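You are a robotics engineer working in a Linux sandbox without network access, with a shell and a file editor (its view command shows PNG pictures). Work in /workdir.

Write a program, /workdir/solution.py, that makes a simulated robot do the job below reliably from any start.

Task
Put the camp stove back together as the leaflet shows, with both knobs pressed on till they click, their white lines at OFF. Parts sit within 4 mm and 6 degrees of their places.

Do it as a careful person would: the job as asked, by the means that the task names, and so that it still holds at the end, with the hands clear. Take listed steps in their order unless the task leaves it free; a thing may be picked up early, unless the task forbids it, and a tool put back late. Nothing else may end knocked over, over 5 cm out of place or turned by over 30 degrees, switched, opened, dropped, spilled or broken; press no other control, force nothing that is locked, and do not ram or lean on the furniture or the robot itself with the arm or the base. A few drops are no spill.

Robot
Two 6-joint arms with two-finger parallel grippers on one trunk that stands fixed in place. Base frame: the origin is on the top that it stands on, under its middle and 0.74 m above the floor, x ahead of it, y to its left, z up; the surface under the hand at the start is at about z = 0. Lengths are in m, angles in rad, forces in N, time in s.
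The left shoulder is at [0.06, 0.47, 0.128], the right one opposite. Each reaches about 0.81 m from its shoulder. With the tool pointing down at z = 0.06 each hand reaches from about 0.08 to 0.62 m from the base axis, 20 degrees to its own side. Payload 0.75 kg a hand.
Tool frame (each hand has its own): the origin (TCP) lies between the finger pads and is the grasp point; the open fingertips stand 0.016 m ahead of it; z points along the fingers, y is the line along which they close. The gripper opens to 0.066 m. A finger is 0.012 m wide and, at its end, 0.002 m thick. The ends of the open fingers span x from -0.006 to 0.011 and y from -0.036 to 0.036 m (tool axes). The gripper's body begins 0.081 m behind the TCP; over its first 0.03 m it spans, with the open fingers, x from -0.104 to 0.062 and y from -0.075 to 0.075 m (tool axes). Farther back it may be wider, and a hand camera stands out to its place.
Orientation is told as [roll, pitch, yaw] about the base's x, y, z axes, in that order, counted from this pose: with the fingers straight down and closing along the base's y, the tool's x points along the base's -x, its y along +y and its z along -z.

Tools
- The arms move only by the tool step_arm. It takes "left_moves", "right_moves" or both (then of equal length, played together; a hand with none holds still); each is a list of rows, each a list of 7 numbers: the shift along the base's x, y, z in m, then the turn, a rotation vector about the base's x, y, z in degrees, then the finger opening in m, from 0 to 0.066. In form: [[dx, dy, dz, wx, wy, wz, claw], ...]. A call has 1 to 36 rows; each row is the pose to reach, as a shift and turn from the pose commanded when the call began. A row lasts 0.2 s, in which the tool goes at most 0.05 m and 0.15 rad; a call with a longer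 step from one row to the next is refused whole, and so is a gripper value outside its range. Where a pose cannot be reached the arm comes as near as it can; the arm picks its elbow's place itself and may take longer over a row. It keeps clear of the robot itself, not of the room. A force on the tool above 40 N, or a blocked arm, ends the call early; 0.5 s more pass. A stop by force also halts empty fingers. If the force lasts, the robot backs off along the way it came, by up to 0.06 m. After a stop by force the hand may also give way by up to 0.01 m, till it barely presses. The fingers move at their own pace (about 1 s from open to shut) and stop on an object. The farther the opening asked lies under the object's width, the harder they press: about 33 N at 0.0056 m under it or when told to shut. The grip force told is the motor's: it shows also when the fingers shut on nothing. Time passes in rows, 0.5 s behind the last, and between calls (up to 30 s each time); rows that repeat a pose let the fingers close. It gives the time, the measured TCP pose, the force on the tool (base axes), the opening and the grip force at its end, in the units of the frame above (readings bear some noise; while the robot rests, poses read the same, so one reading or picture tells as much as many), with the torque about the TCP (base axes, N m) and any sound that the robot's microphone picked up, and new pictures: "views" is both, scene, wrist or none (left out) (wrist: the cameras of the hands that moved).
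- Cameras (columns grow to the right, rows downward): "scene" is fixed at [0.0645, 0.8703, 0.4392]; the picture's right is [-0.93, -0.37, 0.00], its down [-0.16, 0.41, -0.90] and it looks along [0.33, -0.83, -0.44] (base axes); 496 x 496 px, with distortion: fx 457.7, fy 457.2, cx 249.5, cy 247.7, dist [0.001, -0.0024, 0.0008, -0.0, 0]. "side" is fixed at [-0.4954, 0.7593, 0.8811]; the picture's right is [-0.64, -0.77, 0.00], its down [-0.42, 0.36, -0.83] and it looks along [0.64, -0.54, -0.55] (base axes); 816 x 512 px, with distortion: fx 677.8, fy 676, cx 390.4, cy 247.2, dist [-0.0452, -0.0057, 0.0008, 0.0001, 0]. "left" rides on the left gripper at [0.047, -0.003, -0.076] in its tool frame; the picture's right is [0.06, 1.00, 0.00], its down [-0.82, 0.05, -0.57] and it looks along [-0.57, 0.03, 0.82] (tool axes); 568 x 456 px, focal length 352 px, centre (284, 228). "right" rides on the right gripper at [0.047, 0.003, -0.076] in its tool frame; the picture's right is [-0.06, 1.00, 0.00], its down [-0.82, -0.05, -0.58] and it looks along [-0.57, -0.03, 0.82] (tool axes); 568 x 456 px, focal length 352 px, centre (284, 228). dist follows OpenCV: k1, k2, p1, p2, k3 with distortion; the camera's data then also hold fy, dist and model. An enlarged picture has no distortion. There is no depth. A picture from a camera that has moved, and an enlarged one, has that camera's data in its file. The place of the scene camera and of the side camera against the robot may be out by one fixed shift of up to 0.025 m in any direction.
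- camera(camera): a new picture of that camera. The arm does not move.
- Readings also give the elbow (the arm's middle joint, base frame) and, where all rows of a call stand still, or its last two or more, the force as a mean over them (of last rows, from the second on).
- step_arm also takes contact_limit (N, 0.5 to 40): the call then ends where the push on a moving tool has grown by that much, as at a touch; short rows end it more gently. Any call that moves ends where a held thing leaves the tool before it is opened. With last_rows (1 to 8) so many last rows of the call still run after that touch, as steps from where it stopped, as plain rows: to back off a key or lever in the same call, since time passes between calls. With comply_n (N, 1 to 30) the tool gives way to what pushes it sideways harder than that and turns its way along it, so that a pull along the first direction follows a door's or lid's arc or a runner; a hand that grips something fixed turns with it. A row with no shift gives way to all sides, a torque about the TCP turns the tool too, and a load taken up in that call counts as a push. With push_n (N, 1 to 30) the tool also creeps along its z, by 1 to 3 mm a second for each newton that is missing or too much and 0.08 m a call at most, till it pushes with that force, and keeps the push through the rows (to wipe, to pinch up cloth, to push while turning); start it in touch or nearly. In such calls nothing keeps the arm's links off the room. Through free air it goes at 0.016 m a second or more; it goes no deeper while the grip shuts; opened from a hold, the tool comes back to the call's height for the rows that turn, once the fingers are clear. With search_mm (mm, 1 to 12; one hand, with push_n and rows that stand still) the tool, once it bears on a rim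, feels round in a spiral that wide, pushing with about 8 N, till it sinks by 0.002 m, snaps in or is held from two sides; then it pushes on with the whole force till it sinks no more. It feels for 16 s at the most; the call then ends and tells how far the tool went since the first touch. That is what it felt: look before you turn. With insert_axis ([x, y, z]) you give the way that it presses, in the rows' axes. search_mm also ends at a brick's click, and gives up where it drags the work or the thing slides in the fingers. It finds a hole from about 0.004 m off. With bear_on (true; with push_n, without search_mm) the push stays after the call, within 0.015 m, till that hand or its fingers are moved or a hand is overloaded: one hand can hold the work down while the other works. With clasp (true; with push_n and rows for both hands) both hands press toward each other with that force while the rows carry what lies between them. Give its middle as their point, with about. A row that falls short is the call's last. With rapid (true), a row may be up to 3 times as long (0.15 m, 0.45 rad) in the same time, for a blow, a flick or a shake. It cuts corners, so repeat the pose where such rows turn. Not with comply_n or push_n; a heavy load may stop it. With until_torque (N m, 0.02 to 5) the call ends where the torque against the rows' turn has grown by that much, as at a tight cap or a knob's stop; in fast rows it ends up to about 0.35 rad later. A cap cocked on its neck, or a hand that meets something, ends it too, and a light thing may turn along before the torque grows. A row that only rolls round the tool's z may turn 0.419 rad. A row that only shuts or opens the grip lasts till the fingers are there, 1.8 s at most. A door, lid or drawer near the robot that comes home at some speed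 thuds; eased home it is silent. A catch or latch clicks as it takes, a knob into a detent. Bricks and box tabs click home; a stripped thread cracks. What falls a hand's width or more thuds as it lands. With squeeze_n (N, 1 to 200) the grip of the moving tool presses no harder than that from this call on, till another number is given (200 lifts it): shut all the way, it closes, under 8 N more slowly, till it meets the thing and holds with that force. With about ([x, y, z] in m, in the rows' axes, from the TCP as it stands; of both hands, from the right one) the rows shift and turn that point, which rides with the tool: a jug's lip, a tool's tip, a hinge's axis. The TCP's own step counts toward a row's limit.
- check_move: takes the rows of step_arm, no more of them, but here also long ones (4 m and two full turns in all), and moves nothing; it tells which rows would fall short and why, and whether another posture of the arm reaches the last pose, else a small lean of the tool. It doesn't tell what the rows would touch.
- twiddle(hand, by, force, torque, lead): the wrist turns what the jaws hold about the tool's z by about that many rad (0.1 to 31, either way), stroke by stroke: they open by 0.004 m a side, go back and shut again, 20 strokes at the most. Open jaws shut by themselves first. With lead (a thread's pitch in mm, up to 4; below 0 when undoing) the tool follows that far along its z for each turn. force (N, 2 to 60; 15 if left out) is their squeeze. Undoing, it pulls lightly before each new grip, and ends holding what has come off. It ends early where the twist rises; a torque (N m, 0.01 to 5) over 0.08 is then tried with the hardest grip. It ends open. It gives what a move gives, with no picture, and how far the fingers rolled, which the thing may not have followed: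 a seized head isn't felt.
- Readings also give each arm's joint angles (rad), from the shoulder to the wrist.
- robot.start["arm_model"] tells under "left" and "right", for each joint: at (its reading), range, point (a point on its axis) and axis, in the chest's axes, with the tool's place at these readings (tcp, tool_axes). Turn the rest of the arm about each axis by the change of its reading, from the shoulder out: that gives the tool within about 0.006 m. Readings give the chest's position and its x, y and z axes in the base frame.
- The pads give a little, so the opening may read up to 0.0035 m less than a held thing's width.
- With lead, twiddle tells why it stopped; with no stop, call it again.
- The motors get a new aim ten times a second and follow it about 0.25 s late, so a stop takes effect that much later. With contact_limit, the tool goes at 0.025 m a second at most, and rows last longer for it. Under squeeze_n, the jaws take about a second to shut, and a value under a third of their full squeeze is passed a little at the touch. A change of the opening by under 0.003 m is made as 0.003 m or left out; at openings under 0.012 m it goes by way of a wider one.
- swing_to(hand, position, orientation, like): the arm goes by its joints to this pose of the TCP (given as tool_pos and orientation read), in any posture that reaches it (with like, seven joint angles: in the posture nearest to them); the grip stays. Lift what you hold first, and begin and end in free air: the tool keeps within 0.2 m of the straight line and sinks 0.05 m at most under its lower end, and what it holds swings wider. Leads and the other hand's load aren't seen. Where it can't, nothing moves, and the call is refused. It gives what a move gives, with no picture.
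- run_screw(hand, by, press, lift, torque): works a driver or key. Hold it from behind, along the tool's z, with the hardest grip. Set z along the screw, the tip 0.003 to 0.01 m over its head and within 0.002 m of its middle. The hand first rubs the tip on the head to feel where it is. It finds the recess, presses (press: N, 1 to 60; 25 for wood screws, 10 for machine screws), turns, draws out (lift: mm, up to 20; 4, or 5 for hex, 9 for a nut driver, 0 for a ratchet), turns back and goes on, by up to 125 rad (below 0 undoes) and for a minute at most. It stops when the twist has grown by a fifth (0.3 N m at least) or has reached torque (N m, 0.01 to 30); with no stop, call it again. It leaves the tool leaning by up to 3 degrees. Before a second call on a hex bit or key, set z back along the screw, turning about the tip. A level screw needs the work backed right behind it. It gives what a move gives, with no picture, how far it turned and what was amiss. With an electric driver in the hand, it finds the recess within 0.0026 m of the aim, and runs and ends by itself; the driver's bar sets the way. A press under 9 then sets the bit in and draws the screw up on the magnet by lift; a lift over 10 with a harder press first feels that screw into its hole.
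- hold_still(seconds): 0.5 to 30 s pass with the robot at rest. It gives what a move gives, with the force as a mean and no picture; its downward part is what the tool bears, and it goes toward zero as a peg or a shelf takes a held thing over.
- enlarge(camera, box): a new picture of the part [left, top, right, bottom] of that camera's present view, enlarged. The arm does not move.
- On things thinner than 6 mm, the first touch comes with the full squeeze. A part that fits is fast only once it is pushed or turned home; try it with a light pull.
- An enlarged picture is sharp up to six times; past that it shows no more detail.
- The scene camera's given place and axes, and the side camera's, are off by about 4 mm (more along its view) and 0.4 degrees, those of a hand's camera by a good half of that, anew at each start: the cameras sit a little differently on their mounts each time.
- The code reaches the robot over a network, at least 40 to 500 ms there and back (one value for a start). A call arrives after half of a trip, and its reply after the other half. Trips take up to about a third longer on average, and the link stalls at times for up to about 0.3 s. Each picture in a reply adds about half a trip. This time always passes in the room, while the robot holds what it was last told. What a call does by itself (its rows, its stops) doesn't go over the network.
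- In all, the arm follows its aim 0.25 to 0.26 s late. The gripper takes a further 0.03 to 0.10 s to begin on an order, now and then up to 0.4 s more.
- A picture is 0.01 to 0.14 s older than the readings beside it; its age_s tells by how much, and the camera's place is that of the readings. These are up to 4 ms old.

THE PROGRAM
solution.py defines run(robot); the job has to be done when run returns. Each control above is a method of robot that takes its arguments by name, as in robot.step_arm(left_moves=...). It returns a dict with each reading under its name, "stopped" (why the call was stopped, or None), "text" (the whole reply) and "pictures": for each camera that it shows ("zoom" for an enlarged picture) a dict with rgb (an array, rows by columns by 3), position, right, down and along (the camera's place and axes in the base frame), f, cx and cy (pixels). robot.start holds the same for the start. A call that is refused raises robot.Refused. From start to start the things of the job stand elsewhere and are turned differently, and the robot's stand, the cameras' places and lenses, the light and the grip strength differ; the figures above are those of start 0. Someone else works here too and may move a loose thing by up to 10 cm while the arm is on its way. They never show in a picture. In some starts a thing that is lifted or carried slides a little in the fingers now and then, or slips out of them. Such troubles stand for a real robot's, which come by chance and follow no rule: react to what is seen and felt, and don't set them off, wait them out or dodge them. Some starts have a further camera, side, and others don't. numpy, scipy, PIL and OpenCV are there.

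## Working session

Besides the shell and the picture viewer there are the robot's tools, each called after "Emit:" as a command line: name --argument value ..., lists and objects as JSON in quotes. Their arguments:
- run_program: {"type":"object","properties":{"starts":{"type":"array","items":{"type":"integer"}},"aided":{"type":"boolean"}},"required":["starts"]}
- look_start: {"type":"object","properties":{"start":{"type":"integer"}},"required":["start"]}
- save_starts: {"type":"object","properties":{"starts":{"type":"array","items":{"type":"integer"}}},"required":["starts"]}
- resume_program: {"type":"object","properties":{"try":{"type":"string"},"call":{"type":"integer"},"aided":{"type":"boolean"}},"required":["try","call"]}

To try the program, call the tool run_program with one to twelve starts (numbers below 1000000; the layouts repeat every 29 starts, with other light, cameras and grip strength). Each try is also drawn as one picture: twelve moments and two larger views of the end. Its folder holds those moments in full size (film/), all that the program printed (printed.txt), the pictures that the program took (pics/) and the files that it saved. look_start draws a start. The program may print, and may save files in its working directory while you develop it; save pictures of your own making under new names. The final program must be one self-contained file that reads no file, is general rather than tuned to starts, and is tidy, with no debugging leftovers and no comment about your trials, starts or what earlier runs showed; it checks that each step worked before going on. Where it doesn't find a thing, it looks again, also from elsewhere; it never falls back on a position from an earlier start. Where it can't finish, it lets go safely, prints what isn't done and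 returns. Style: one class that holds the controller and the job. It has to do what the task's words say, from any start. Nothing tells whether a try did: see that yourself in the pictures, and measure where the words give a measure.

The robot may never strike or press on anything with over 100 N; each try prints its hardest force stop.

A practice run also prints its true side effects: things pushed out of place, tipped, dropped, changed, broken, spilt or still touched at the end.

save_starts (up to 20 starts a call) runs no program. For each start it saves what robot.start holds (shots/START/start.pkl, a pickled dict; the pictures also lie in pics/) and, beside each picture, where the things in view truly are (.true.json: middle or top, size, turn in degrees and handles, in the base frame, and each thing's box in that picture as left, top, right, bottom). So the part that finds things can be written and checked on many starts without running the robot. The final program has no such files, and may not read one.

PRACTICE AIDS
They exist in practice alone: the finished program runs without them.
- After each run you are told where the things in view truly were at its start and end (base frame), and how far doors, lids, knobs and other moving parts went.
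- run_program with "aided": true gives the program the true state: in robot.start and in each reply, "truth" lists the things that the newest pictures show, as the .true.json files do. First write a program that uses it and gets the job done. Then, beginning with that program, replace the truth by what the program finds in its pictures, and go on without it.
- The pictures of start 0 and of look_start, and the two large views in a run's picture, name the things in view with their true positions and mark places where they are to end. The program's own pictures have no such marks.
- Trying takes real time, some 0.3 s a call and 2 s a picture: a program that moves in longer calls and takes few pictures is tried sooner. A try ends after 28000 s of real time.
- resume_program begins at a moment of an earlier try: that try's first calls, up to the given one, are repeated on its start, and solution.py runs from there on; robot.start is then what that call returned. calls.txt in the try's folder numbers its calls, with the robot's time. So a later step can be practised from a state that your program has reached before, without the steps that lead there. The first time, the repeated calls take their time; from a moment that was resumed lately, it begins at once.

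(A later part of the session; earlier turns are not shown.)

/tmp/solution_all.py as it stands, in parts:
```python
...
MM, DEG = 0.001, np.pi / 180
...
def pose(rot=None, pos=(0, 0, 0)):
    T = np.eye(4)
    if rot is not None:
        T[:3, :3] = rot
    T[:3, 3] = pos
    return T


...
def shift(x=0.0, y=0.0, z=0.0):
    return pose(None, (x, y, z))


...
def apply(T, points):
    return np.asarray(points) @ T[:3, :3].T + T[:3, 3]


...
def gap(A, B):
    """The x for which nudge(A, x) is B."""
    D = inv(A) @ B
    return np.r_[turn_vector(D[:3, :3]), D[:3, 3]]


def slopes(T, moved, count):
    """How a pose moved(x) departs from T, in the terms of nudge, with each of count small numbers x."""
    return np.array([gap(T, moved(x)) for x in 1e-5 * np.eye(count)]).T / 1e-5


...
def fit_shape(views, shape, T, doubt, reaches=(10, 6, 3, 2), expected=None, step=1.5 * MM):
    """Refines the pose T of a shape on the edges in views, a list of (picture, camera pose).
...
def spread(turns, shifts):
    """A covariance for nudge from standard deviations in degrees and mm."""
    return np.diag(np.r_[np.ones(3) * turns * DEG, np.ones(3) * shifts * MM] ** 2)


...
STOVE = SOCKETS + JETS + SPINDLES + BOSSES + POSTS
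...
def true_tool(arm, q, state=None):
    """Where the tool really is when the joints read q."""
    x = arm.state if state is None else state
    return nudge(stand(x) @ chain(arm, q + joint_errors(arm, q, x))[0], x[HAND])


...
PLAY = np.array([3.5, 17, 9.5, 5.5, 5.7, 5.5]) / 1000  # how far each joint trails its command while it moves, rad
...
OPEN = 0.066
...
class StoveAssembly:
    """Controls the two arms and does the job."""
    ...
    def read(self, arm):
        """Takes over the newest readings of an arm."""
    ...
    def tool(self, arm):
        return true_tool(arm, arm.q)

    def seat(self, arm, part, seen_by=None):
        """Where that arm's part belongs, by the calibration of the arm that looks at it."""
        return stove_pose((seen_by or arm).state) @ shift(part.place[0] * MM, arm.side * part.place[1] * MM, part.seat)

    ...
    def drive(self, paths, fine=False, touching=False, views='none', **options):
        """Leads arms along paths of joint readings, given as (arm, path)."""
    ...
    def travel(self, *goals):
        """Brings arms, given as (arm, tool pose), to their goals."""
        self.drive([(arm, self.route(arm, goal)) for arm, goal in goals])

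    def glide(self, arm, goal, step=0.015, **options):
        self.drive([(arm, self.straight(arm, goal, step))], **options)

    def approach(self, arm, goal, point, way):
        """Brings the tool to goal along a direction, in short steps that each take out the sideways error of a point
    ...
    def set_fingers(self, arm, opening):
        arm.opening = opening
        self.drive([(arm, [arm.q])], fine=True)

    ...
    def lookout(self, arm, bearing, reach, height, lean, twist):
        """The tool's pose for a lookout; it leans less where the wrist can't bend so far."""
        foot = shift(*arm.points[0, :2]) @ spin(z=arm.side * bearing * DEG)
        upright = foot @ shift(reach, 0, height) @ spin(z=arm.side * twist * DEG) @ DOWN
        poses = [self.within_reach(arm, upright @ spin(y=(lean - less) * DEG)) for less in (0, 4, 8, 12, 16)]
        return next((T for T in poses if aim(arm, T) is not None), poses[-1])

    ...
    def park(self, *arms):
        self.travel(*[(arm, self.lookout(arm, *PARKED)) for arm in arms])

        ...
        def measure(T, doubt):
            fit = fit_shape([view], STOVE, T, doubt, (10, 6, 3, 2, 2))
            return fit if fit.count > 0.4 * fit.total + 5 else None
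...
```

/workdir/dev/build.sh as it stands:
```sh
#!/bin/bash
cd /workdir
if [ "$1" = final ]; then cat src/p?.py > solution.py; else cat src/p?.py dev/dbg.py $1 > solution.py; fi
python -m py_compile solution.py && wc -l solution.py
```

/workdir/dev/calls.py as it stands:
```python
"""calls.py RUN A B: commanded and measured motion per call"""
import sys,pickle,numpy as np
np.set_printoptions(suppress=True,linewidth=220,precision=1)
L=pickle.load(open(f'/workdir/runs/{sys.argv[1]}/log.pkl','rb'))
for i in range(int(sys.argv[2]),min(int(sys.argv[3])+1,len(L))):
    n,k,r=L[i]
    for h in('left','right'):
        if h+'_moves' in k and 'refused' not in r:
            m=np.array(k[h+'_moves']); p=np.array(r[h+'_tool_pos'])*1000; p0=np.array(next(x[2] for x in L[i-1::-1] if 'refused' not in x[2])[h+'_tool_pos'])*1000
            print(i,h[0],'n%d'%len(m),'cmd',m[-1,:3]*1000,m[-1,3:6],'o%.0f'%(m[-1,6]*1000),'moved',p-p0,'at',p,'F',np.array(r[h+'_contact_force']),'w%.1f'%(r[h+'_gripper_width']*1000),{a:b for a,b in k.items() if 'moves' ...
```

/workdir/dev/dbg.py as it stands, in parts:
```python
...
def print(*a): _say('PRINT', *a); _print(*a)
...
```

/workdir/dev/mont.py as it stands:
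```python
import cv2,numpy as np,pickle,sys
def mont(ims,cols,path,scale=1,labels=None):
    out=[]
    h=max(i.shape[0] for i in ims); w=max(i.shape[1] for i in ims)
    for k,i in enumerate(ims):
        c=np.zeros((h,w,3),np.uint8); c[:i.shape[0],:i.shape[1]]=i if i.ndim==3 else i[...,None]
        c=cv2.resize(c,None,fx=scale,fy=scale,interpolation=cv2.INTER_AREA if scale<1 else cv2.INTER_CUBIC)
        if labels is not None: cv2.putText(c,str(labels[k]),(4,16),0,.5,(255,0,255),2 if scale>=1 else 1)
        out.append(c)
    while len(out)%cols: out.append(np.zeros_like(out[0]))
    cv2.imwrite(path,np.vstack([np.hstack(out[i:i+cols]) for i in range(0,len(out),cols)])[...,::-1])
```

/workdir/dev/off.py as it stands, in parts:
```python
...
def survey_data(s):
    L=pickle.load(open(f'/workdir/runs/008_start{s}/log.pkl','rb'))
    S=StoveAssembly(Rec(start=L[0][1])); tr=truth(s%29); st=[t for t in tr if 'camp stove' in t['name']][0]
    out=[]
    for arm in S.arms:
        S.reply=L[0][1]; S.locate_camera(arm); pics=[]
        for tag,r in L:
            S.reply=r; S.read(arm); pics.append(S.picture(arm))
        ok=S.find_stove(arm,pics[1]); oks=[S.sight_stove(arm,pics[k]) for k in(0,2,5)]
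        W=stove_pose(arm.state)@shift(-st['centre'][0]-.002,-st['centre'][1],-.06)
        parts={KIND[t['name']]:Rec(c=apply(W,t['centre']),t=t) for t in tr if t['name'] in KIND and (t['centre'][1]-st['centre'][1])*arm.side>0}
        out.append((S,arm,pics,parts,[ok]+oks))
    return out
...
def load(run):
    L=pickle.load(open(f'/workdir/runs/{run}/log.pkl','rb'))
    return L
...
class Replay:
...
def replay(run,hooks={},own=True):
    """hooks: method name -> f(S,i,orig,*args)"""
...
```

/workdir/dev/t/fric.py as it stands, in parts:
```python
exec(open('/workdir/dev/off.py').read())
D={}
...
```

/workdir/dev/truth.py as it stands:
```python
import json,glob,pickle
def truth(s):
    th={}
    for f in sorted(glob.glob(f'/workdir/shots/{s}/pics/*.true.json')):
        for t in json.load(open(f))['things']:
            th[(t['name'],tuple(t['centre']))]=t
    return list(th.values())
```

View /tmp/a.png

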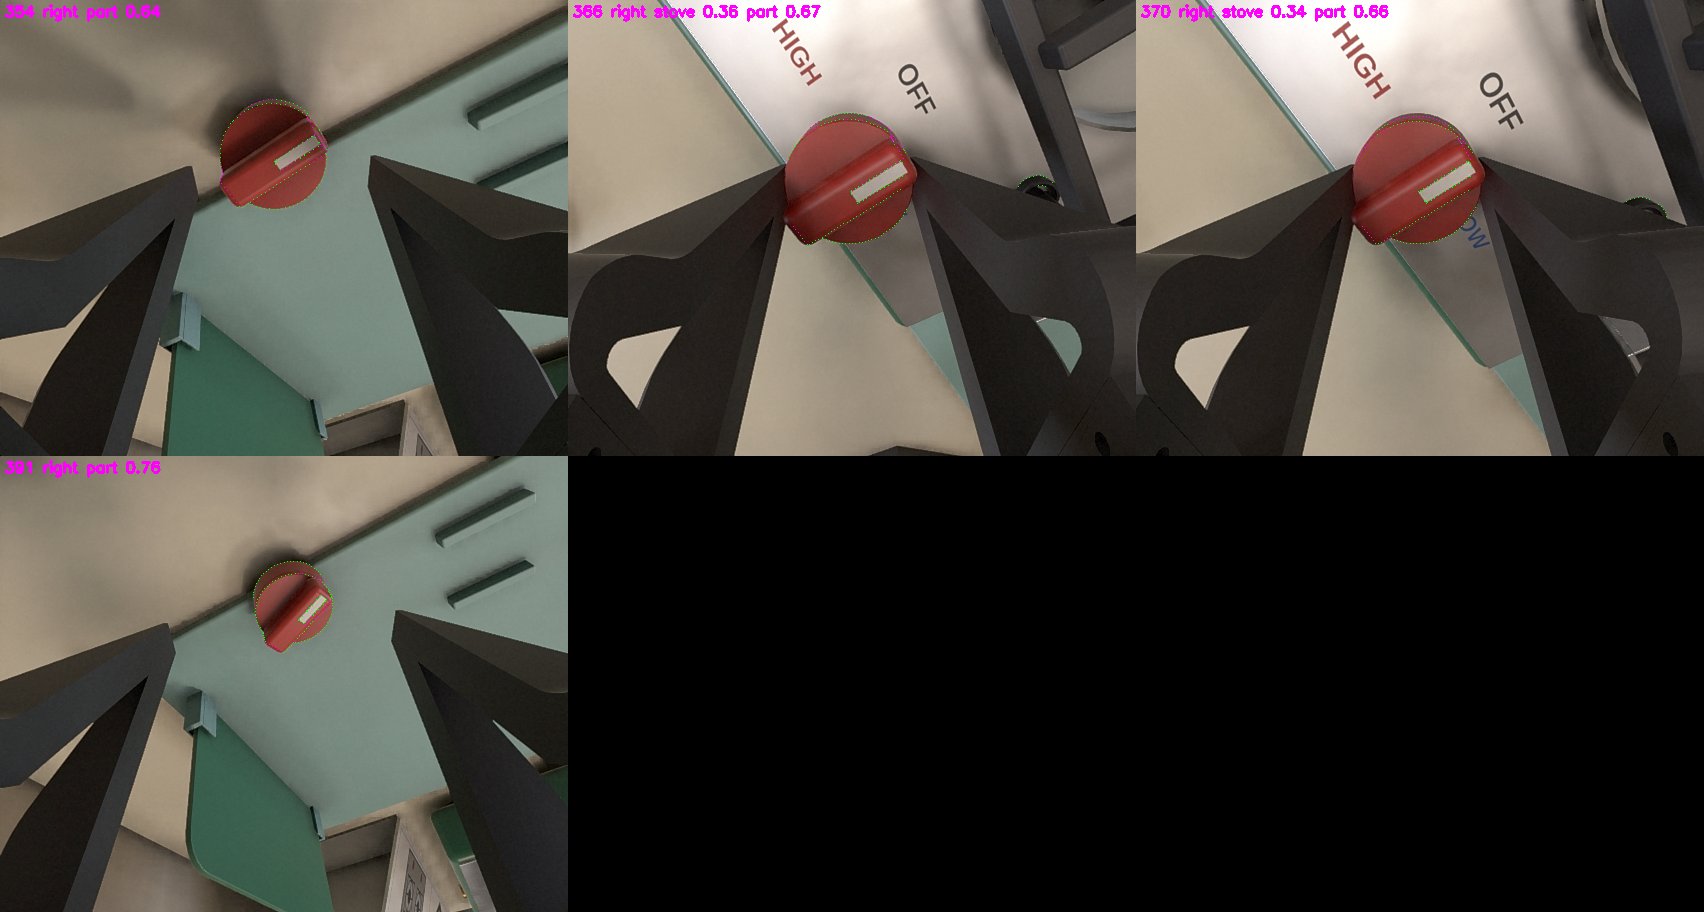

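```bash
cd /workdir && cp solution.py /tmp/sol017.py && cat > solution.py <<'E'
def run(robot):
    print(robot.start['left_tool_pos'], robot.start['left_contact_force'])
    r = robot.step_arm(left_moves=[[0, 0, 0.008, 0, 0, 0, 0]] * 2)
    print(r['left_tool_pos'], r['left_contact_force'])
    r = robot.step_arm(left_moves=[[0, 0, 0, 0, 0, 0, 0]] * 8, push_n=20, search_mm=6, insert_axis=[0, 0, -1], views='wrist')
    print(r['text'])
    print({k: v for k, v in r.items() if k not in robot.start})
E
sed -n '430,436p' runs/017_start2/calls.txt | cut -c1-200
cat > dev/t/innov.py <<'E'
exec(open('/workdir/dev/off.py').read())
for run in sys.argv[1:]:
    out={}
    def hook(S,i,f,arm,pic):
        if not arm.held: return f()
        g=lambda:(inv(S.seat(arm,arm.held.part))@S.tool(arm)@arm.held.T)[:3,3]*1000
        a=g(); r=f(); b=g()
        if r: out.setdefault((arm.name[0],arm.held.part.name[-6:]),[]).append('%d:%.1f,%.1f,%.1f'%(a[2],*(b-a)))
        return r
    replay(run,{'sight_stove':hook})
    print(run)
    for k,v in out.items(): print('  ',*k,' '.join(v[:8]))
E
python dev/t/innov.py 017_start6 017_start20
```

```text
430 488.5 s step_arm
431 489.3 s step_arm
432 490.1 s step_arm
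433 491.3 s step_arm
434 492.5 s step_arm
435 493.3 s step_arm
436 494.2 s step_arm
017_start6
   l p ring 41:0.2,0.4,0.0 17:0.1,0.0,-0.0
   r p ring 41:-0.2,-0.3,-0.4 20:-0.0,-0.1,0.1 0:0.1,0.0,-0.0
   l r base 47:-0.2,0.7,-0.2 19:0.0,0.1,-0.1 0:-0.1,-0.0,-0.0
   r r base 41:0.1,0.0,0.2 22:-0.0,0.1,0.2 0:-0.1,0.0,0.1
   l e ring 37:-0.1,0.1,0.1 14:-0.1,0.0,0.1 0:0.0,-0.0,0.0
   r e ring 36:0.0,0.0,-0.0 14:-0.0,0.0,-0.0 0:0.1,-0.1,-0.0
   l r disc 37:-0.1,0.1,-0.0 14:0.0,-0.0,0.0 0:0.1,0.0,0.0
   r r disc 40:0.1,-0.0,-0.0 14:-0.0,0.0,-0.0 0:0.0,-0.1,-0.0
   l upport 64:0.1,0.1,-0.0 13:-0.1,-0.0,0.0 70:0.0,0.0,-0.0 14:-0.0,-0.0,0.0
   r upport 65:0.1,0.1,0.1 0:0.0,-0.0,-0.0
   l knob 42:0.2,0.2,0.1 21:0.1,0.0,0.1 42:-0.0,-0.0,0.1 20:0.0,0.0,0.0
   r knob 50:0.1,-0.3,0.1 42:-0.1,-0.2,0.0
   l shield 64:-0.1,0.1,-0.0 43:-0.1,0.1,-0.0 27:0.1,-0.0,0.1 -2:-0.0,-0.0,-0.0
   r shield 61:-0.1,0.1,0.0 44:-0.0,0.0,-0.0 29:-0.1,0.0,-0.0
017_start20
   l p ring 42:0.4,-0.2,-0.1 19:-0.0,0.2,-0.1 1:-0.1,0.1,0.0
   r p ring 38:-0.1,0.4,-0.0 18:-0.2,-0.0,0.2 0:-0.3,-0.1,-0.1
   l r base 46:0.1,-0.1,-0.0 20:-0.1,-0.1,0.0 0:-0.1,-0.0,0.1
   r r base 40:0.1,0.0,0.1 19:-0.0,0.1,0.2 40:0.0,0.0,0.1 21:-0.0,0.0,0.1 -1:0.1,0.0,0.0
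   l e ring 39:-0.0,0.0,-0.0 13:0.0,-0.1,0.0 0:-0.0,-0.1,0.1
   r e ring 37:0.0,-0.1,0.0 15:-0.0,0.0,-0.0 0:0.0,-0.0,0.0
   l r disc 35:0.1,0.0,0.1 14:0.0,-0.1,-0.1 -1:-0.0,-0.0,0.0
   r r disc 36:-0.1,0.0,0.0 13:-0.0,0.0,-0.1 -1:0.0,0.0,0.1
   l upport 63:0.3,-0.0,0.0 15:0.0,0.2,0.0 58:-0.0,-0.0,0.0 15:-0.0,0.0,-0.0 0:-0.0,-0.0,0.0
   r upport 65:-0.1,0.4,0.0 13:-0.1,-0.3,-0.0 0:-0.1,-0.1,-0.0
   l knob 40:0.3,0.1,0.0 19:0.1,0.1,0.0 40:-0.2,0.0,0.0 20:0.1,0.0,0.0 40:-0.0,0.0,-0.1 21:0.1,0.0,0.0 39:-0.0,0.0,0.0 20:0.1,0.0,0.0
   r knob 41:0.2,-0.3,0.1 21:0.2,-0.0,0.1
   l shield 72:-0.0,-0.1,0.0 41:-0.1,0.0,-0.0
   r shield 66:-0.0,0.0,0.0 44:0.0,0.0,0.0 28:0.0,0.0,0.0
```

Emit:
resume_program --try "017_start2" --call 433

```text
start 2: the program ran to its end; ended at 503 s after 2 calls; force stops 0; side effects: st knob is still touched; picture: runs/018_start2/film.png
truly, at the start (base frame, m): steel drip ring middle [0.314, 0.281, 0.017], turned -90.0 degrees; grey burner base middle [0.159, 0.355, 0.01], turned 100.0 degrees; brass flame ring middle [0.284, 0.39, 0.017], turned 25.0 degrees; black burner disc middle [0.386, 0.423, 0.017], turned 171.0 degrees; black pan support middle [0.484, 0.286, 0.042], turned -90.0 degrees; green wind shield middle [0.596, 0.326, 0.056], turned 0.0 degrees; steel drip ring middle [0.314, -0.359, 0.017], turned -90.0 degrees; grey burner base middle [0.121, -0.284, 0.01], turned 85.0 degrees; brass flame ring middle [0.349, -0.494, 0.019], turned -90.0 degrees; black burner disc middle [0.59, -0.542, 0.008], turned 94.0 degrees; black pan support middle [0.484, -0.364, 0.042], turned -90.0 degrees; green wind shield middle [0.596, -0.404, 0.056], turned 0.0 degrees; red gas knob middle [0.509, 0.416, 0.021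], turned -90.0 degrees; red gas knob middle [0.501, -0.512, 0.021], turned -180.0 degrees; green camp stove middle [0.374, -0.039, 0.048], turned -90.0 degrees; left stove parts board middle [0.424, 0.326, 0.017], turned -90.0 degrees
truly, at the end (base frame, m): steel drip ring middle [0.401, 0.061, 0.069], turned -104.0 degrees; grey burner base middle [0.402, 0.061, 0.08], turned 95.0 degrees; brass flame ring middle [0.402, 0.06, 0.092], turned -1.0 degrees; black burner disc middle [0.402, 0.06, 0.102], turned 134.0 degrees; black pan support middle [0.401, 0.06, 0.094], turned 179.0 degrees; green wind shield middle [0.596, 0.326, 0.056], turned 0.0 degrees; steel drip ring middle [0.399, -0.135, 0.069], turned -37.0 degrees; grey burner base middle [0.398, -0.135, 0.08], turned 69.0 degrees; brass flame ring middle [0.399, -0.135, 0.092], turned -60.0 degrees; black burner disc middle [0.399, -0.136, 0.102], turned 81.0 degrees; black pan support middle [0.398, -0.135, 0.094], turned -1.0 degrees; green wind shield middle [0.596, -0.404, 0.056], turned 0.0 degrees; red gas knob middle [0.278, 0.063, 0.073], turned -91.0 degrees; red gas knob middle [0.501, -0.512, 0.021], turned -180.0 degrees; green camp stove middle [0.372, -0.036, 0.048], turned -91.0 degrees; right stove parts board middle [0.424, -0.404, 0.017], turned -90.0 degrees
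[0.2913, 0.0631, 0.1028] [3.3, -4.5, 13.4]
[0.2907, 0.0644, 0.1028] [-2.5, 5.1, -0.8]
time_s: 503.3
left_tool_pos: [0.2907, 0.0683, 0.0898]
left_orientation: [0.06, -0.047, 0.086]
left_contact_force: [3.6, -6.4, 6.8]
left_mean force: [-0.86, 0.69, 10.7]
left_moment: [0.34, 0.57, -0.01]
left_gripper_width: 0.0109
left_gripper_force: 32.5
left_joint angles: [1.077, 0.443, 0.0, 1.414, -0.066, 1.321, 1.182]
left_elbow: [0.1459, 0.309, 0.374]
right_tool_pos: [0.3744, -0.365, 0.2135]
right_orientation: [-0.044, -0.026, 0.433]
right_contact_force: [3.9, 0.7, 3.1]
right_mean force: [2.44, 0.87, -0.04]
right_moment: [-0.05, 0.24, 0.01]
right_gripper_width: 0.0658
right_gripper_force: 0.0
right_joint angles: [0.347, -0.11, 0.0, 1.747, -0.042, 1.475, -0.082]
right_elbow: [0.0851, -0.4609, 0.4332]
left joints allow a turn about the tool's z of: [4.189, -1.745]
the left tool went since the first touch: [0.0, 0.0044, -0.0125]
chest position: [0.0, -0.0, 0.1281]
chest axes: [[1.0, 0.0, 0.0001], [0.0, 1.0, 0.0], [-0.0001, 0.0, 1.0]]
heard: snap
stopped in row 8 (left hand): it sank and bears again, or is held from two sides; the commanded pose is now the measured one
{'left_mean force': [-0.86, 0.69, 10.7], 'right_mean force': [2.44, 0.87, -0.04], 'the left tool went since the first touch': [0.0, 0.0044, -0.0125], 'heard': 'snap', 'stopped in row 8 (left hand)': 'it sank and bears again, or is held from two sides; the commanded pose is now the measured one'}
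```

```bash
cd /workdir && cat > dev/x_fine.py <<'E'

def approach2(S, arm, goal, point, way, V, rec):
    riding = lambda q: true_tool(arm, q) @ shift(*point)
    def errors():
        error = apply(goal, point) - riding(arm.q)[:3, 3]
        return error @ way, error - (error @ way) * way
    ahead, aside = errors()
    for _ in range(14):
        if ahead < 1 * MM and (norm(aside) < 1.0 * MM or ahead < -2 * MM): break
        now = riding(arm.q)
        step = max(0, ahead / np.ceil(ahead / max(4.5 * MM, 0.55 * ahead))) if ahead > 1 * MM else 0
        error = gap(now, pose(goal[:3, :3], now[:3, 3] + aside + step * way))
        J = slopes(now, lambda x: riding(arm.q + x), 6)
        W = np.diag([V['w'] * (1 + (norm(error[:3]) / DEG) ** 4)] * 3 + [1] * 3)
        move = np.linalg.solve(J, error)
        for _ in range(2):
            slack = V['k'] * (PLAY - np.sign(move) * arm.lag)
            move = np.linalg.solve((W @ J).T @ W @ J + np.diag(slack ** 2), (W @ J).T @ W @ error)
        lead = np.clip(arm.lag + V['g'] * move, -PLAY, PLAY); before = arm.q
        S.drive([(arm, [arm.q + move + lead - arm.lag])], fine=True)
        if V['obs']:
            moved = arm.q - before
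            arm.lag = np.where(abs(moved) > V['obs'], np.sign(moved) * PLAY, arm.lag)
        ahead, aside = errors(); rec.append((ahead / MM, norm(aside) / MM))
    return ahead, norm(aside)

def _job(robot):
    S = StoveAssembly(robot); rng = np.random.default_rng(1); res = []
    VS = [None, dict(w=.015, k=4, g=0, obs=0, P=17), dict(w=.015, k=4, g=1, obs=0, P=21), dict(w=.015, k=4, g=1, obs=.004, P=21), dict(w=.015, k=4, g=2.5, obs=.004, P=21), dict(w=.015, k=1.5, g=1, obs=.004, P=21)]
    down = np.array([0, 0, -1.]); point = np.array([0, 0, .03])
    S.park(*S.arms)
    for n in range(14):
        arm = S.arms[n % 2]; r = rng.uniform(.42, .5) if n < 8 else rng.uniform(.25, .45)
        a = (rng.uniform(-55, -35), r, 0.145, 0, rng.uniform(-40, 40)); b = (rng.uniform(-25, 0), rng.uniform(.25, .47), rng.uniform(.16, .22), 0, 0)
        for v, V in enumerate(VS):
            PLAY[1] = V['P'] * MM if V else .017
            S.travel((arm, S.lookout(arm, *b)))
            G = S.lookout(arm, *a); goal = lambda h: shift(z=h * MM) @ G
            S.travel((arm, goal(30))); S.set_fingers(arm, OPEN); c0 = len(robot.log); rec = []
            if V: r1 = approach2(S, arm, goal(9), point, down, V, rec)
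            else: S.glide(arm, goal(17)); r1 = S.approach(arm, goal(9), point, down)
            S.set_fingers(arm, OPEN)
            r2 = approach2(S, arm, goal(3), point, down, V, rec) if V else S.approach(arm, goal(3), point, down)
            ang = norm(gap(S.tool(arm), G)[:3]) / DEG; calls = len(robot.log) - c0
            if V: rec2 = []; r3 = approach2(S, arm, goal(-2), point, down, V, rec2); low = rec2[0][1] if rec2 else 0
            else: S.glide(arm, shift(z=-4 * MM) @ S.tool(arm), 4 * MM, fine=True); low = norm((apply(G, point) - apply(S.tool(arm), point))[:2]) / MM
            res.append((v, r1[0] / MM, r1[1] / MM, r2[0] / MM, r2[1] / MM, ang, calls, low))
        S.park(arm)
    _pk.dump(res, open('res.pkl', 'wb'))
E
dev/build.sh dev/x_fine.py
```

```text
1437 solution.py
```

Emit:
run_program --starts '[0,20]'

```text
start 0: the program ran to its end; ended at 1024 s after 991 calls; force stops 0; side effects: none; picture: runs/019_start0/film.png
truly, at the start (base frame, m): steel drip ring middle [0.281, 0.28, 0.017], turned 89.0 degrees; grey burner base middle [0.216, 0.382, 0.015], turned -101.0 degrees; brass flame ring middle [0.344, 0.409, 0.019], turned -91.0 degrees; black burner disc middle [0.424, 0.407, 0.018], turned -91.0 degrees; black pan support middle [0.476, 0.276, 0.042], turned -91.0 degrees; green wind shield middle [0.589, 0.314, 0.056], turned -1.0 degrees; steel drip ring middle [0.326, -0.354, 0.017], turned -93.0 degrees; grey burner base middle [0.104, -0.302, 0.01], turned -42.0 degrees; brass flame ring middle [0.229, -0.516, 0.013], turned 29.0 degrees; black burner disc middle [0.433, -0.495, 0.018], turned -93.0 degrees; black pan support middle [0.496, -0.368, 0.042], turned -93.0 degrees; green wind shield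 middle [0.605, -0.414, 0.056], turned -3.0 degrees; red gas knob middle [0.542, 0.409, 0.021], turned -177.0 degrees; red gas knob middle [0.532, -0.529, 0.021], turned -106.0 degrees; green camp stove middle [0.374, -0.039, 0.048], turned -90.0 degrees; left stove parts board middle [0.417, 0.317, 0.017], turned -91.0 degrees
truly, at the end (base frame, m): steel drip ring middle [0.281, 0.28, 0.017], turned 89.0 degrees; grey burner base middle [0.216, 0.382, 0.015], turned -101.0 degrees; brass flame ring middle [0.344, 0.409, 0.019], turned -91.0 degrees; black burner disc middle [0.424, 0.407, 0.018], turned -91.0 degrees; black pan support middle [0.476, 0.276, 0.042], turned -91.0 degrees; green wind shield middle [0.589, 0.314, 0.056], turned -1.0 degrees; steel drip ring middle [0.326, -0.354, 0.017], turned -93.0 degrees; grey burner base middle [0.104, -0.302, 0.01], turned -42.0 degrees; brass flame ring middle [0.229, -0.516, 0.013], turned 29.0 degrees; black burner disc middle [0.433, -0.495, 0.018], turned -93.0 degrees; black pan support middle [0.496, -0.368, 0.042], turned -93.0 degrees; green wind shield middle [0.605, -0.414, 0.056], turned -3.0 degrees; red gas knob middle [0.542, 0.409, 0.021], turned -177.0 degrees; red gas knob middle [0.532, -0.529, 0.021], turned -106.0 degrees; left stove parts board middle [0.417, 0.317, 0.017], turned -91.0 degrees; right stove parts board middle [0.433, -0.405, 0.017], turned -93.0 degrees

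start 20: the program ran to its end; ended at 1430 s after 993 calls; force stops 0; side effects: none; picture: runs/019_start20/film.png
truly, at the start (base frame, m): steel drip ring middle [0.202, 0.315, 0.017], turned 106.0 degrees; grey burner base middle [0.215, 0.491, 0.018], turned 13.0 degrees; brass flame ring middle [0.299, 0.466, 0.019], turned -90.0 degrees; black burner disc middle [0.379, 0.466, 0.018], turned -90.0 degrees; black pan support middle [0.434, 0.336, 0.042], turned -90.0 degrees; green wind shield middle [0.546, 0.376, 0.056], turned 0.0 degrees; steel drip ring middle [0.282, -0.299, 0.017], turned -94.0 degrees; grey burner base middle [0.091, -0.196, 0.01], turned 179.0 degrees; brass flame ring middle [0.253, -0.445, 0.017], turned 55.0 degrees; black burner disc middle [0.388, -0.442, 0.018], turned -94.0 degrees; black pan support middle [0.451, -0.316, 0.042], turned -94.0 degrees; green wind shield middle [0.56, -0.363, 0.056], turned -4.0 degrees; red gas knob middle [0.459, 0.466, 0.021], turned -90.0 degrees; red gas knob middle [0.459, -0.477, 0.021], turned 16.0 degrees; green camp stove middle [0.324, 0.011, 0.048], turned -90.0 degrees; left stove parts board middle [0.374, 0.376, 0.017], turned -90.0 degrees
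truly, at the end (base frame, m): steel drip ring middle [0.202, 0.315, 0.017], turned 106.0 degrees; grey burner base middle [0.215, 0.491, 0.018], turned 13.0 degrees; brass flame ring middle [0.299, 0.466, 0.019], turned -90.0 degrees; black burner disc middle [0.379, 0.466, 0.018], turned -90.0 degrees; black pan support middle [0.434, 0.336, 0.042], turned -90.0 degrees; green wind shield middle [0.546, 0.376, 0.056], turned 0.0 degrees; steel drip ring middle [0.282, -0.299, 0.017], turned -94.0 degrees; grey burner base middle [0.091, -0.196, 0.01], turned 179.0 degrees; brass flame ring middle [0.253, -0.445, 0.017], turned 55.0 degrees; black burner disc middle [0.388, -0.442, 0.018], turned -94.0 degrees; black pan support middle [0.451, -0.316, 0.042], turned -94.0 degrees; green wind shield middle [0.56, -0.363, 0.056], turned -4.0 degrees; red gas knob middle [0.459, 0.466, 0.021], turned -90.0 degrees; red gas knob middle [0.459, -0.477, 0.021], turned 16.0 degrees; right stove parts board middle [0.389, -0.352, 0.017], turned -94.0 degrees; left stove parts board middle [0.374, 0.376, 0.017], turned -90.0 degrees
```

```bash
cd /workdir && cat > /tmp/r.py <<'E'
import pickle,numpy as np,glob,sys
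np.set_printoptions(suppress=True,linewidth=220,precision=2)
R=np.vstack([pickle.load(open(f,'rb')) for f in glob.glob(f'/workdir/runs/{sys.argv[1]}_*/res.pkl')])
print('v | short1 aside1 short2 aside2 angle calls low: rms, then max')
for v in np.unique(R[:,0]):
    r=R[R[:,0]==v][:,1:]; print(int(v),np.sqrt((r**2).mean(0)),abs(r).max(0),(r[:,3]>1.6).sum(),len(r))
E
python /tmp/r.py 019
```

```text
v | short1 aside1 short2 aside2 angle calls low: rms, then max
0 [1.36 1.22 1.42 0.83 0.62 6.89 1.  ] [ 5.29  2.62  4.7   1.64  1.06 10.    1.67] 1 28
1 [4.34 1.04 3.69 0.84 1.13 7.66 0.89] [11.09  2.49  8.19  1.75  1.86 16.    2.54] 2 28
2 [4.34 1.34 2.88 0.94 0.96 6.61 1.21] [10.38  2.54  7.39  2.58  1.84 12.    2.81] 2 28
3 [3.16 1.45 1.28 0.76 0.73 6.85 0.85] [ 8.4   5.18  3.9   1.76  1.32 11.    1.57] 1 28
4 [1.79 0.76 1.45 0.81 0.58 7.36 1.03] [ 3.7   1.59  4.2   2.14  1.11 10.    2.44] 1 28
5 [1.82 0.94 1.08 0.67 0.49 6.78 1.15] [ 4.2   3.02  3.9   1.53  0.85 10.    2.41] 0 28
```

```bash
cd /workdir && grep -B7 -A9 "slipped" runs/017_start11/trace.txt | cut -c1-150;  grep -B7 -A9 "slipped" runs/017_start28/trace.txt | cut -c1-150; grep -A12 "DONE right knob" runs/017_start11/trace.txt | cut -c1-150; grep -A12 "DONE left wind" runs/017_start12/trace.txt | cut -c1-150; grep "search.*shield" runs/017_start{11,12}/trace.txt; python dev/calls.py 017_start11 244 247 | cut -c1-200;  python dev/calls.py 017_start28 270 272 | cut -c1-200; python dev/fits.py 017_start11 368 374 376
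```

```text
#234 t282 install DONE right burner disc
#235 t284 plan left pan support w6 lean -0 pick -12 place -90
#237 t286 refit m0.88 [448.  320.7   6.5] tilt 0 head -12
#237 t286 plan left pan support w6 lean -0 pick -12 place -90
#239 t288 refit m0.80 [448.2 320.6   6.5] tilt 0 head -12
#243 t292 approach short 0.6 aside 1.8
   #246 step_arm stopped in row 9 (left hand): the held thing left the tool; the commanded pose is now the measured one {'stopped in row 9 (left hand)
#246 place SETBACK it slipped out of the fingers
#252 t304 search left pan support [456.1 272.2  10.8] tilt 4 head -42
#252 t304 plan left pan support w6 lean -10 pick -42 place -90
#254 t306 refit m0.81 [455.6 272.2  10.8] tilt 4 head -42
#254 t306 plan left pan support w6 lean -10 pick -42 place -90
#256 t309 refit m0.73 [456.1 272.3  10.8] tilt 3 head -42
#261 t313 approach short -1.4 aside 1.0
#265 t319 measure_held True m0.77 w5.5 rot[-0.   9.6  0.3] pos[  1.4  -0.  -73.8] off rot[-0.5 -0.4 -0.4] pos[-0.7  0.1 62.8]
#268 t322 approach short 0.3 aside 0.6
#269 t323 measure_held True m0.71 w5.5 rot[ 0.1 11.3  0.3] pos[ -0.7   0.1 -75.3] off rot[-0.   1.7 -0.5] pos[-1.3 -0.1 13.1]
#259 t305 install DONE left pan support
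#260 t308 plan right pan support w6 lean -0 pick 0 place 90
#262 t310 refit m0.91 [ 436.7 -311.2    6.8] tilt 0 head 0
#262 t310 plan right pan support w6 lean -0 pick 0 place 90
#264 t313 refit m0.87 [ 436.7 -311.2    6.6] tilt 0 head 0
#269 t317 approach short -0.3 aside 1.0
   #271 step_arm stopped in row 3 (right hand): the held thing left the tool; the commanded pose is now the measured one {'stopped in row 3 (right han
#271 pick SETBACK it slipped out of the fingers
#277 t327 search right pan support [ 441.8 -312.     6.8] tilt 0 head 4
#277 t327 plan right pan support w6 lean -0 pick 4 place 90
#279 t330 refit m0.89 [ 442.  -311.9    6.9] tilt 0 head 4
#279 t330 plan right pan support w6 lean -0 pick 4 place 90
#281 t332 refit m0.87 [ 442.2 -311.8    6.7] tilt 0 head 4
#286 t336 approach short -0.2 aside 1.0
#290 t343 measure_held True m0.78 w5.4 rot[ 0.4 -0.3  0. ] pos[-17.6   0.1 -72.2] off rot[ 2.2 -0.6  0.1] pos[ 2.4  0.7 64.8]
#294 t347 approach short -2.1 aside 0.8
#295 t348 measure_held True m0.72 w5.4 rot[ 0.3 -0.3 -0. ] pos[-17.6   0.  -72.2] off rot[ 0.4  0.2 -0. ] pos[-0.5  0.6 12.9]
#362 t436 install DONE right knob
#365 t445 refit m0.44 [550.9 371.6   4.9] tilt 1 head 89
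#365 t445 plan left wind shield w3 lean -0 pick -91 place 0
#368 t450 search left wind shield False
#368 refit SETBACK it is not where it was
#368 pick SETBACK it is not where it was
#374 t458 search left wind shield False
#376 t460 search left wind shield [549.8 372.1   6.6] tilt 4 head 89
#378 t463 refit m0.81 [550.2 372.3   7. ] tilt 4 head 89
#378 t463 plan left wind shield w3 lean -0 pick -91 place 0
#381 t469 refit m0.66 [549.9 372.2   7.1] tilt 4 head 89
#389 t476 approach short 0.6 aside 0.6
#393 t483 measure_held True m0.86 w2.3 rot[ 0.  -0.6  0. ] pos[ -2.4   0.  -91.3] off rot[ 2.6  0.6 -0.1] pos[-0.9  4.5 60.6]
#386 t506 install DONE left wind shield
#389 t510 refit m0.56 [ 568.8 -351.2   13.8] tilt 2 head 89
#389 t510 plan right wind shield w3 lean -0 pick 89 place 0
#392 t516 search right wind shield False
#392 refit SETBACK it is not where it was
#392 pick SETBACK it is not where it was
#398 t525 search right wind shield False
#400 t527 search right wind shield [ 573.7 -351.2    2.2] tilt 1 head 89
#402 t530 refit m0.80 [ 572.6 -349.8    7.3] tilt 0 head 89
#402 t530 plan right wind shield w3 lean -0 pick 89 place 0
#405 t536 refit m0.59 [ 572.3 -349.6    7.7] tilt 0 head 89
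#414 t544 approach short 1.0 aside 0.5
#418 t551 measure_held True m0.91 w2.4 rot[ 0.  -0.4  0. ] pos[ -2.4   0.  -92.3] off rot[-2.7  0.8  0.1] pos[-2.4 -5.6 64.5]
runs/017_start11/trace.txt:#16 t23 search left wind shield [549.6 371.9   8.2] tilt 1 head 89
runs/017_start11/trace.txt:#16 t23 search right wind shield [ 556.  -350.2    8.4] tilt 1 head 90
runs/017_start11/trace.txt:#368 t450 search left wind shield False
runs/017_start11/trace.txt:#374 t458 search left wind shield False
runs/017_start11/trace.txt:#376 t460 search left wind shield [549.8 372.1   6.6] tilt 4 head 89
runs/017_start12/trace.txt:#16 t25 search left wind shield [557.3 388.1   8.4] tilt 1 head 92
runs/017_start12/trace.txt:#16 t25 search right wind shield [ 570.  -347.8    6.6] tilt 0 head 89
runs/017_start12/trace.txt:#392 t516 search right wind shield False
runs/017_start12/trace.txt:#398 t525 search right wind shield False
runs/017_start12/trace.txt:#400 t527 search right wind shield [ 573.7 -351.2    2.2] tilt 1 head 89
244 l n1 cmd [0. 0. 0.] [-0. -0.  0.] o0 moved [-0.1 -0.1  0. ] at [470.5 317.6  80.9] F [-1.7  0.3  1.9] w5.5  
245 l n3 cmd [ 2.1 -2.4 46.9] [-0.6 -1.5  0.4] o0 moved [ 1.4 -3.3 30.3] at [471.9 314.3 111.2] F [ 0.4  0.  -7.7] w5.5  
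246 l n15 cmd [-125.3 -229.    70.9] [  1.6   0.6 -79.2] o0 moved [-32.5 -99.8  88.5] at [439.4 214.5 199.7] F [-4.2  3.3 -3. ] w0.0  
247 l n1 cmd [-0.  0.  0.] [ 0.  0. -0.] o15 moved [ 0.3 -0.1 -0.6] at [439.7 214.4 199.1] F [ 1.1 -1.1  0.3] w15.0  
270 r n1 cmd [0. 0. 0.] [-0. -0.  0.] o0 moved [-0.2  0.1 -0.3] at [ 453.4 -314.5   80. ] F [-0.4  0.   6.3] w5.4  
271 r n3 cmd [ 3.3  1.2 51.3] [ 0.3 -2.3 -0.5] o0 moved [ 0.9 -1.4 32.2] at [ 454.3 -315.9  112.2] F [-1.7 -1.8 -0.6] w0.0  
272 r n1 cmd [ 0.  0. -0.] [-0.  0. -0.] o15 moved [ 0.1 -0.1  0.1] at [ 454.4 -316.   112.3] F [-2.1 -1.  -1.1] w15.0  
[array([318.67,  10.15,  -7.49]), array([334.92,  14.93,   5.55])]
```

View /tmp/a.png

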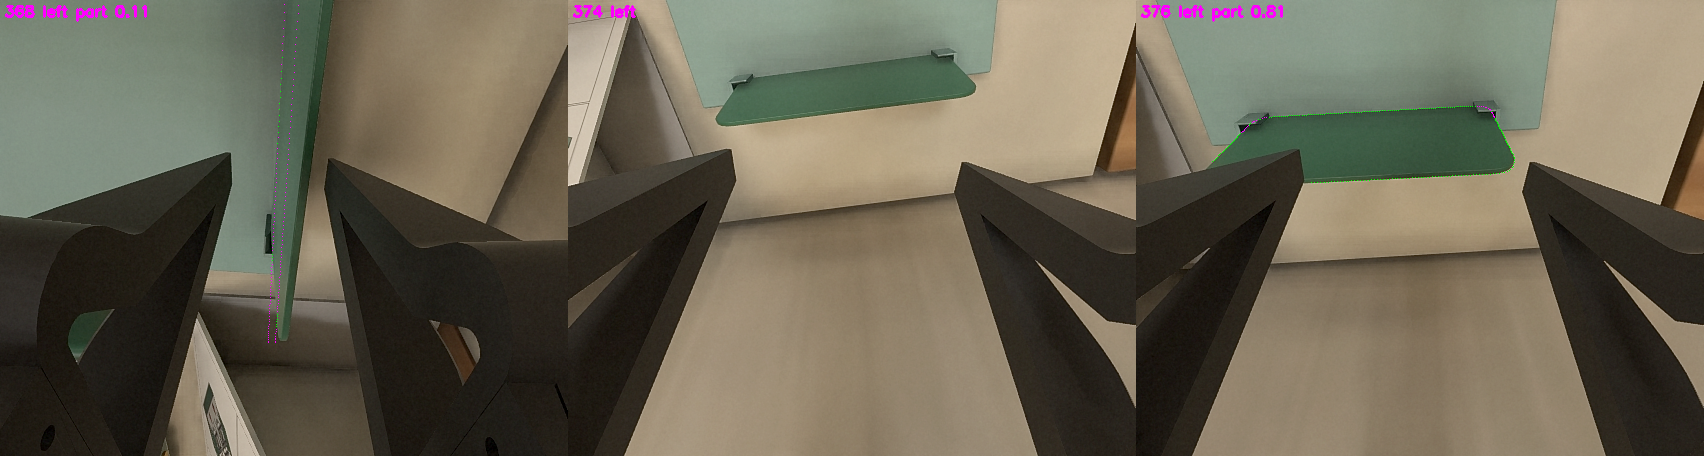

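```bash
cd /workdir && grep -n -A14 "def learn" src/p4.py; grep -n "fine\|touching\|last_seen" src/p4.py
```

```text
295:    def learn(self, arm, pic, measure):
296-        """Updates the arm's calibration; measure(expected, doubt) fits the stove in the camera's frame."""
297-        seen = lambda x: inv(true_tool(arm, pic.q, arm.state + x) @ arm.mount) @ stove_pose(arm.state + x)
298-        T, P = seen(0), arm.doubt + np.diag(STATE_DRIFT ** 2)
299-        J = slopes(T, seen, len(P))
300-        S = J @ P @ J.T + J[:, HAND] @ spread(0.06, 0.2) @ J[:, HAND].T
301-        fit = measure(T, S)
302-        if fit:
303-            gain = P @ J.T @ inv(S)
304-            arm.state, arm.doubt = arm.state + gain @ gap(T, fit.T), P - gain @ (S - fit.doubt) @ gain.T
305-        return fit
306-
307-    def sight_stove(self, arm, pic):
308-        """Refines the calibration on what the picture shows of the stove; tells whether it showed as expected."""
309-        things = [(part.shape, self.seat(owner, part, arm)) for owner in self.arms for part in owner.placed.values()]
42:                  held=None, clicked=False, last_seen=None, loose={}, placed={})
71:    def commands(self, arm, path, fine):
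74:        Each joint is commanded ahead by its friction's play; fine steps keep the lead that it has."""
81:            lag, last = lag if fine else np.clip(lag + q - last, -PLAY, PLAY), q
88:    def drive(self, paths, fine=False, touching=False, views='none', **options):
90:        plans = [self.commands(arm, path, fine) for arm, path in paths]
106:                if not trouble and not touching:
107:                    arm.lag = np.where((abs(lead) >= PLAY) & (not fine), lead, np.clip(arm.lag, -PLAY, PLAY))
109:                    arm.last_seen, arm.held = (self.tool(arm) @ arm.held.T)[:3, 3], None
208:            self.drive([(arm, [self.joints(arm, target, arm.q)])], fine=True)
214:        self.drive([(arm, [arm.q])], fine=True)
278:        self.drive([(arm, [arm.q]) for arm in arms], fine=True, views='wrist')
308:        """Refines the calibration on what the picture shows of the stove; tells whether it showed as expected."""
406:        if arm.last_seen is not None:
407:            goals.sort(key=lambda T: norm(apply(T, (-0.05, 0, 0.23))[:2] - arm.last_seen[:2]))
408:            goals.insert(0, self.lookout_at(arm, np.r_[arm.last_seen[:2], 0], 0.24, 0))
426:            arm.last_seen = arm.loose.pop(part.name).T[:3, 3]
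528:            arm.last_seen = arm.loose.pop(part.name).T[:3, 3]
566:            self.drive([(arm, [arm.q] * 8)], fine=True, touching=True, push_n=force, insert_axis=[0, 0, -1])
584:            self.glide(arm, sink(4 * MM), 4 * MM, fine=True, touching=True)
587:            self.glide(arm, sink(part.entry - 9 * MM), 4 * MM, fine=True)
595:                self.glide(arm, sink(-depth), 4 * MM, fine=True)
618:        arm.last_seen = seat()[:3, 3]
650:        trouble, arm.last_seen = None, None
```

```bash
cd /workdir && cp -r src src_v017 && cat > dev/t/pushed.py <<'E'
exec(open('/workdir/dev/off.py').read())
for run in sys.argv[1:]:
    o=[];rat=[]
    def hook(S,i,f,arm,pic,measure):
        def m(T,doubt):
            fit=measure(T,doubt)
            if measure.__name__=='measure':
                view=measure.__closure__[0].cell_contents
                a=fit_shape([view],STOVE,T,doubt,(10,6,3,2,2))
                if a.total>40: rat.append(a.count/a.total)
                if a.count<.6*a.total:
                    b=fit_shape([view],STOVE,T,doubt+spread((0,0,1.5),(8,8,0)),(24,12,6,3,2))
                    if b.count>1.2*a.count and b.count>25: o.append('%d%s %d>%d/%d(%.0f)'%(i,arm.name[0],a.count,b.count,b.total,norm(apply(inv(a.T)@b.T,(0.025,arm.side*.098,0))-(0.025,arm.side*.098,0))*1000))
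            return fit
        return type(S).learn0(S,arm,pic,m)
    def first(S,i,f,*a): return f()
    import types
    text=open(f'/workdir/runs/{run}/solution.py').read().split('# ======== development only')[0]; G={}; exec(compile(text,run,'exec'),G); G['print']=lambda *a:None
    R=Replay(load(run)); R.L=R.L[:520]; C=G['StoveAssembly']; C.learn0=C.learn; C.learn=lambda S,*a: hook(S,R.i,None,*a)
    try: C(R).run()
    except StopIteration: pass
    print(run,np.percentile(rat,(2,10,50,90)),' '.join(o[:16]))
E
(python dev/t/pushed.py 017_start{2,0,6,7} & python dev/t/pushed.py 017_start{11,12,20,28}; wait)
```

```text
017_start2 [0.12 0.23 0.53 0.85] 64r 28>69/136(5) 71r 16>82/136(6) 79r 9>68/107(5) 83r 64>183/281(4) 87r 289>409/501(1) 108r 65>82/134(1) 119r 175>234/299(0) 134l 97>197/243(2) 140l 56>167/213(3) 146l 73>121/162(3) 148l 95>196/234(3) 155l 80>154/201(3) 163l 58>99/132(3) 167l 120>264/317(2) 178r 238>347/449(2) 180r 26>61/74(3)
017_start0 [0.58 0.66 0.81 0.93] 16l 22>32/51(2) 64r 23>30/42(1)
017_start6 [0.51 0.69 0.83 0.94] 
017_start7 [0.54 0.67 0.82 0.9 ] 
017_start11 [0.72 0.77 0.84 0.94] 
017_start12 [0.65 0.74 0.83 0.94] 
017_start20 [0.6  0.69 0.82 0.91] 16l 12>39/56(4)
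017_start28 [0.55 0.64 0.83 0.91] 
```

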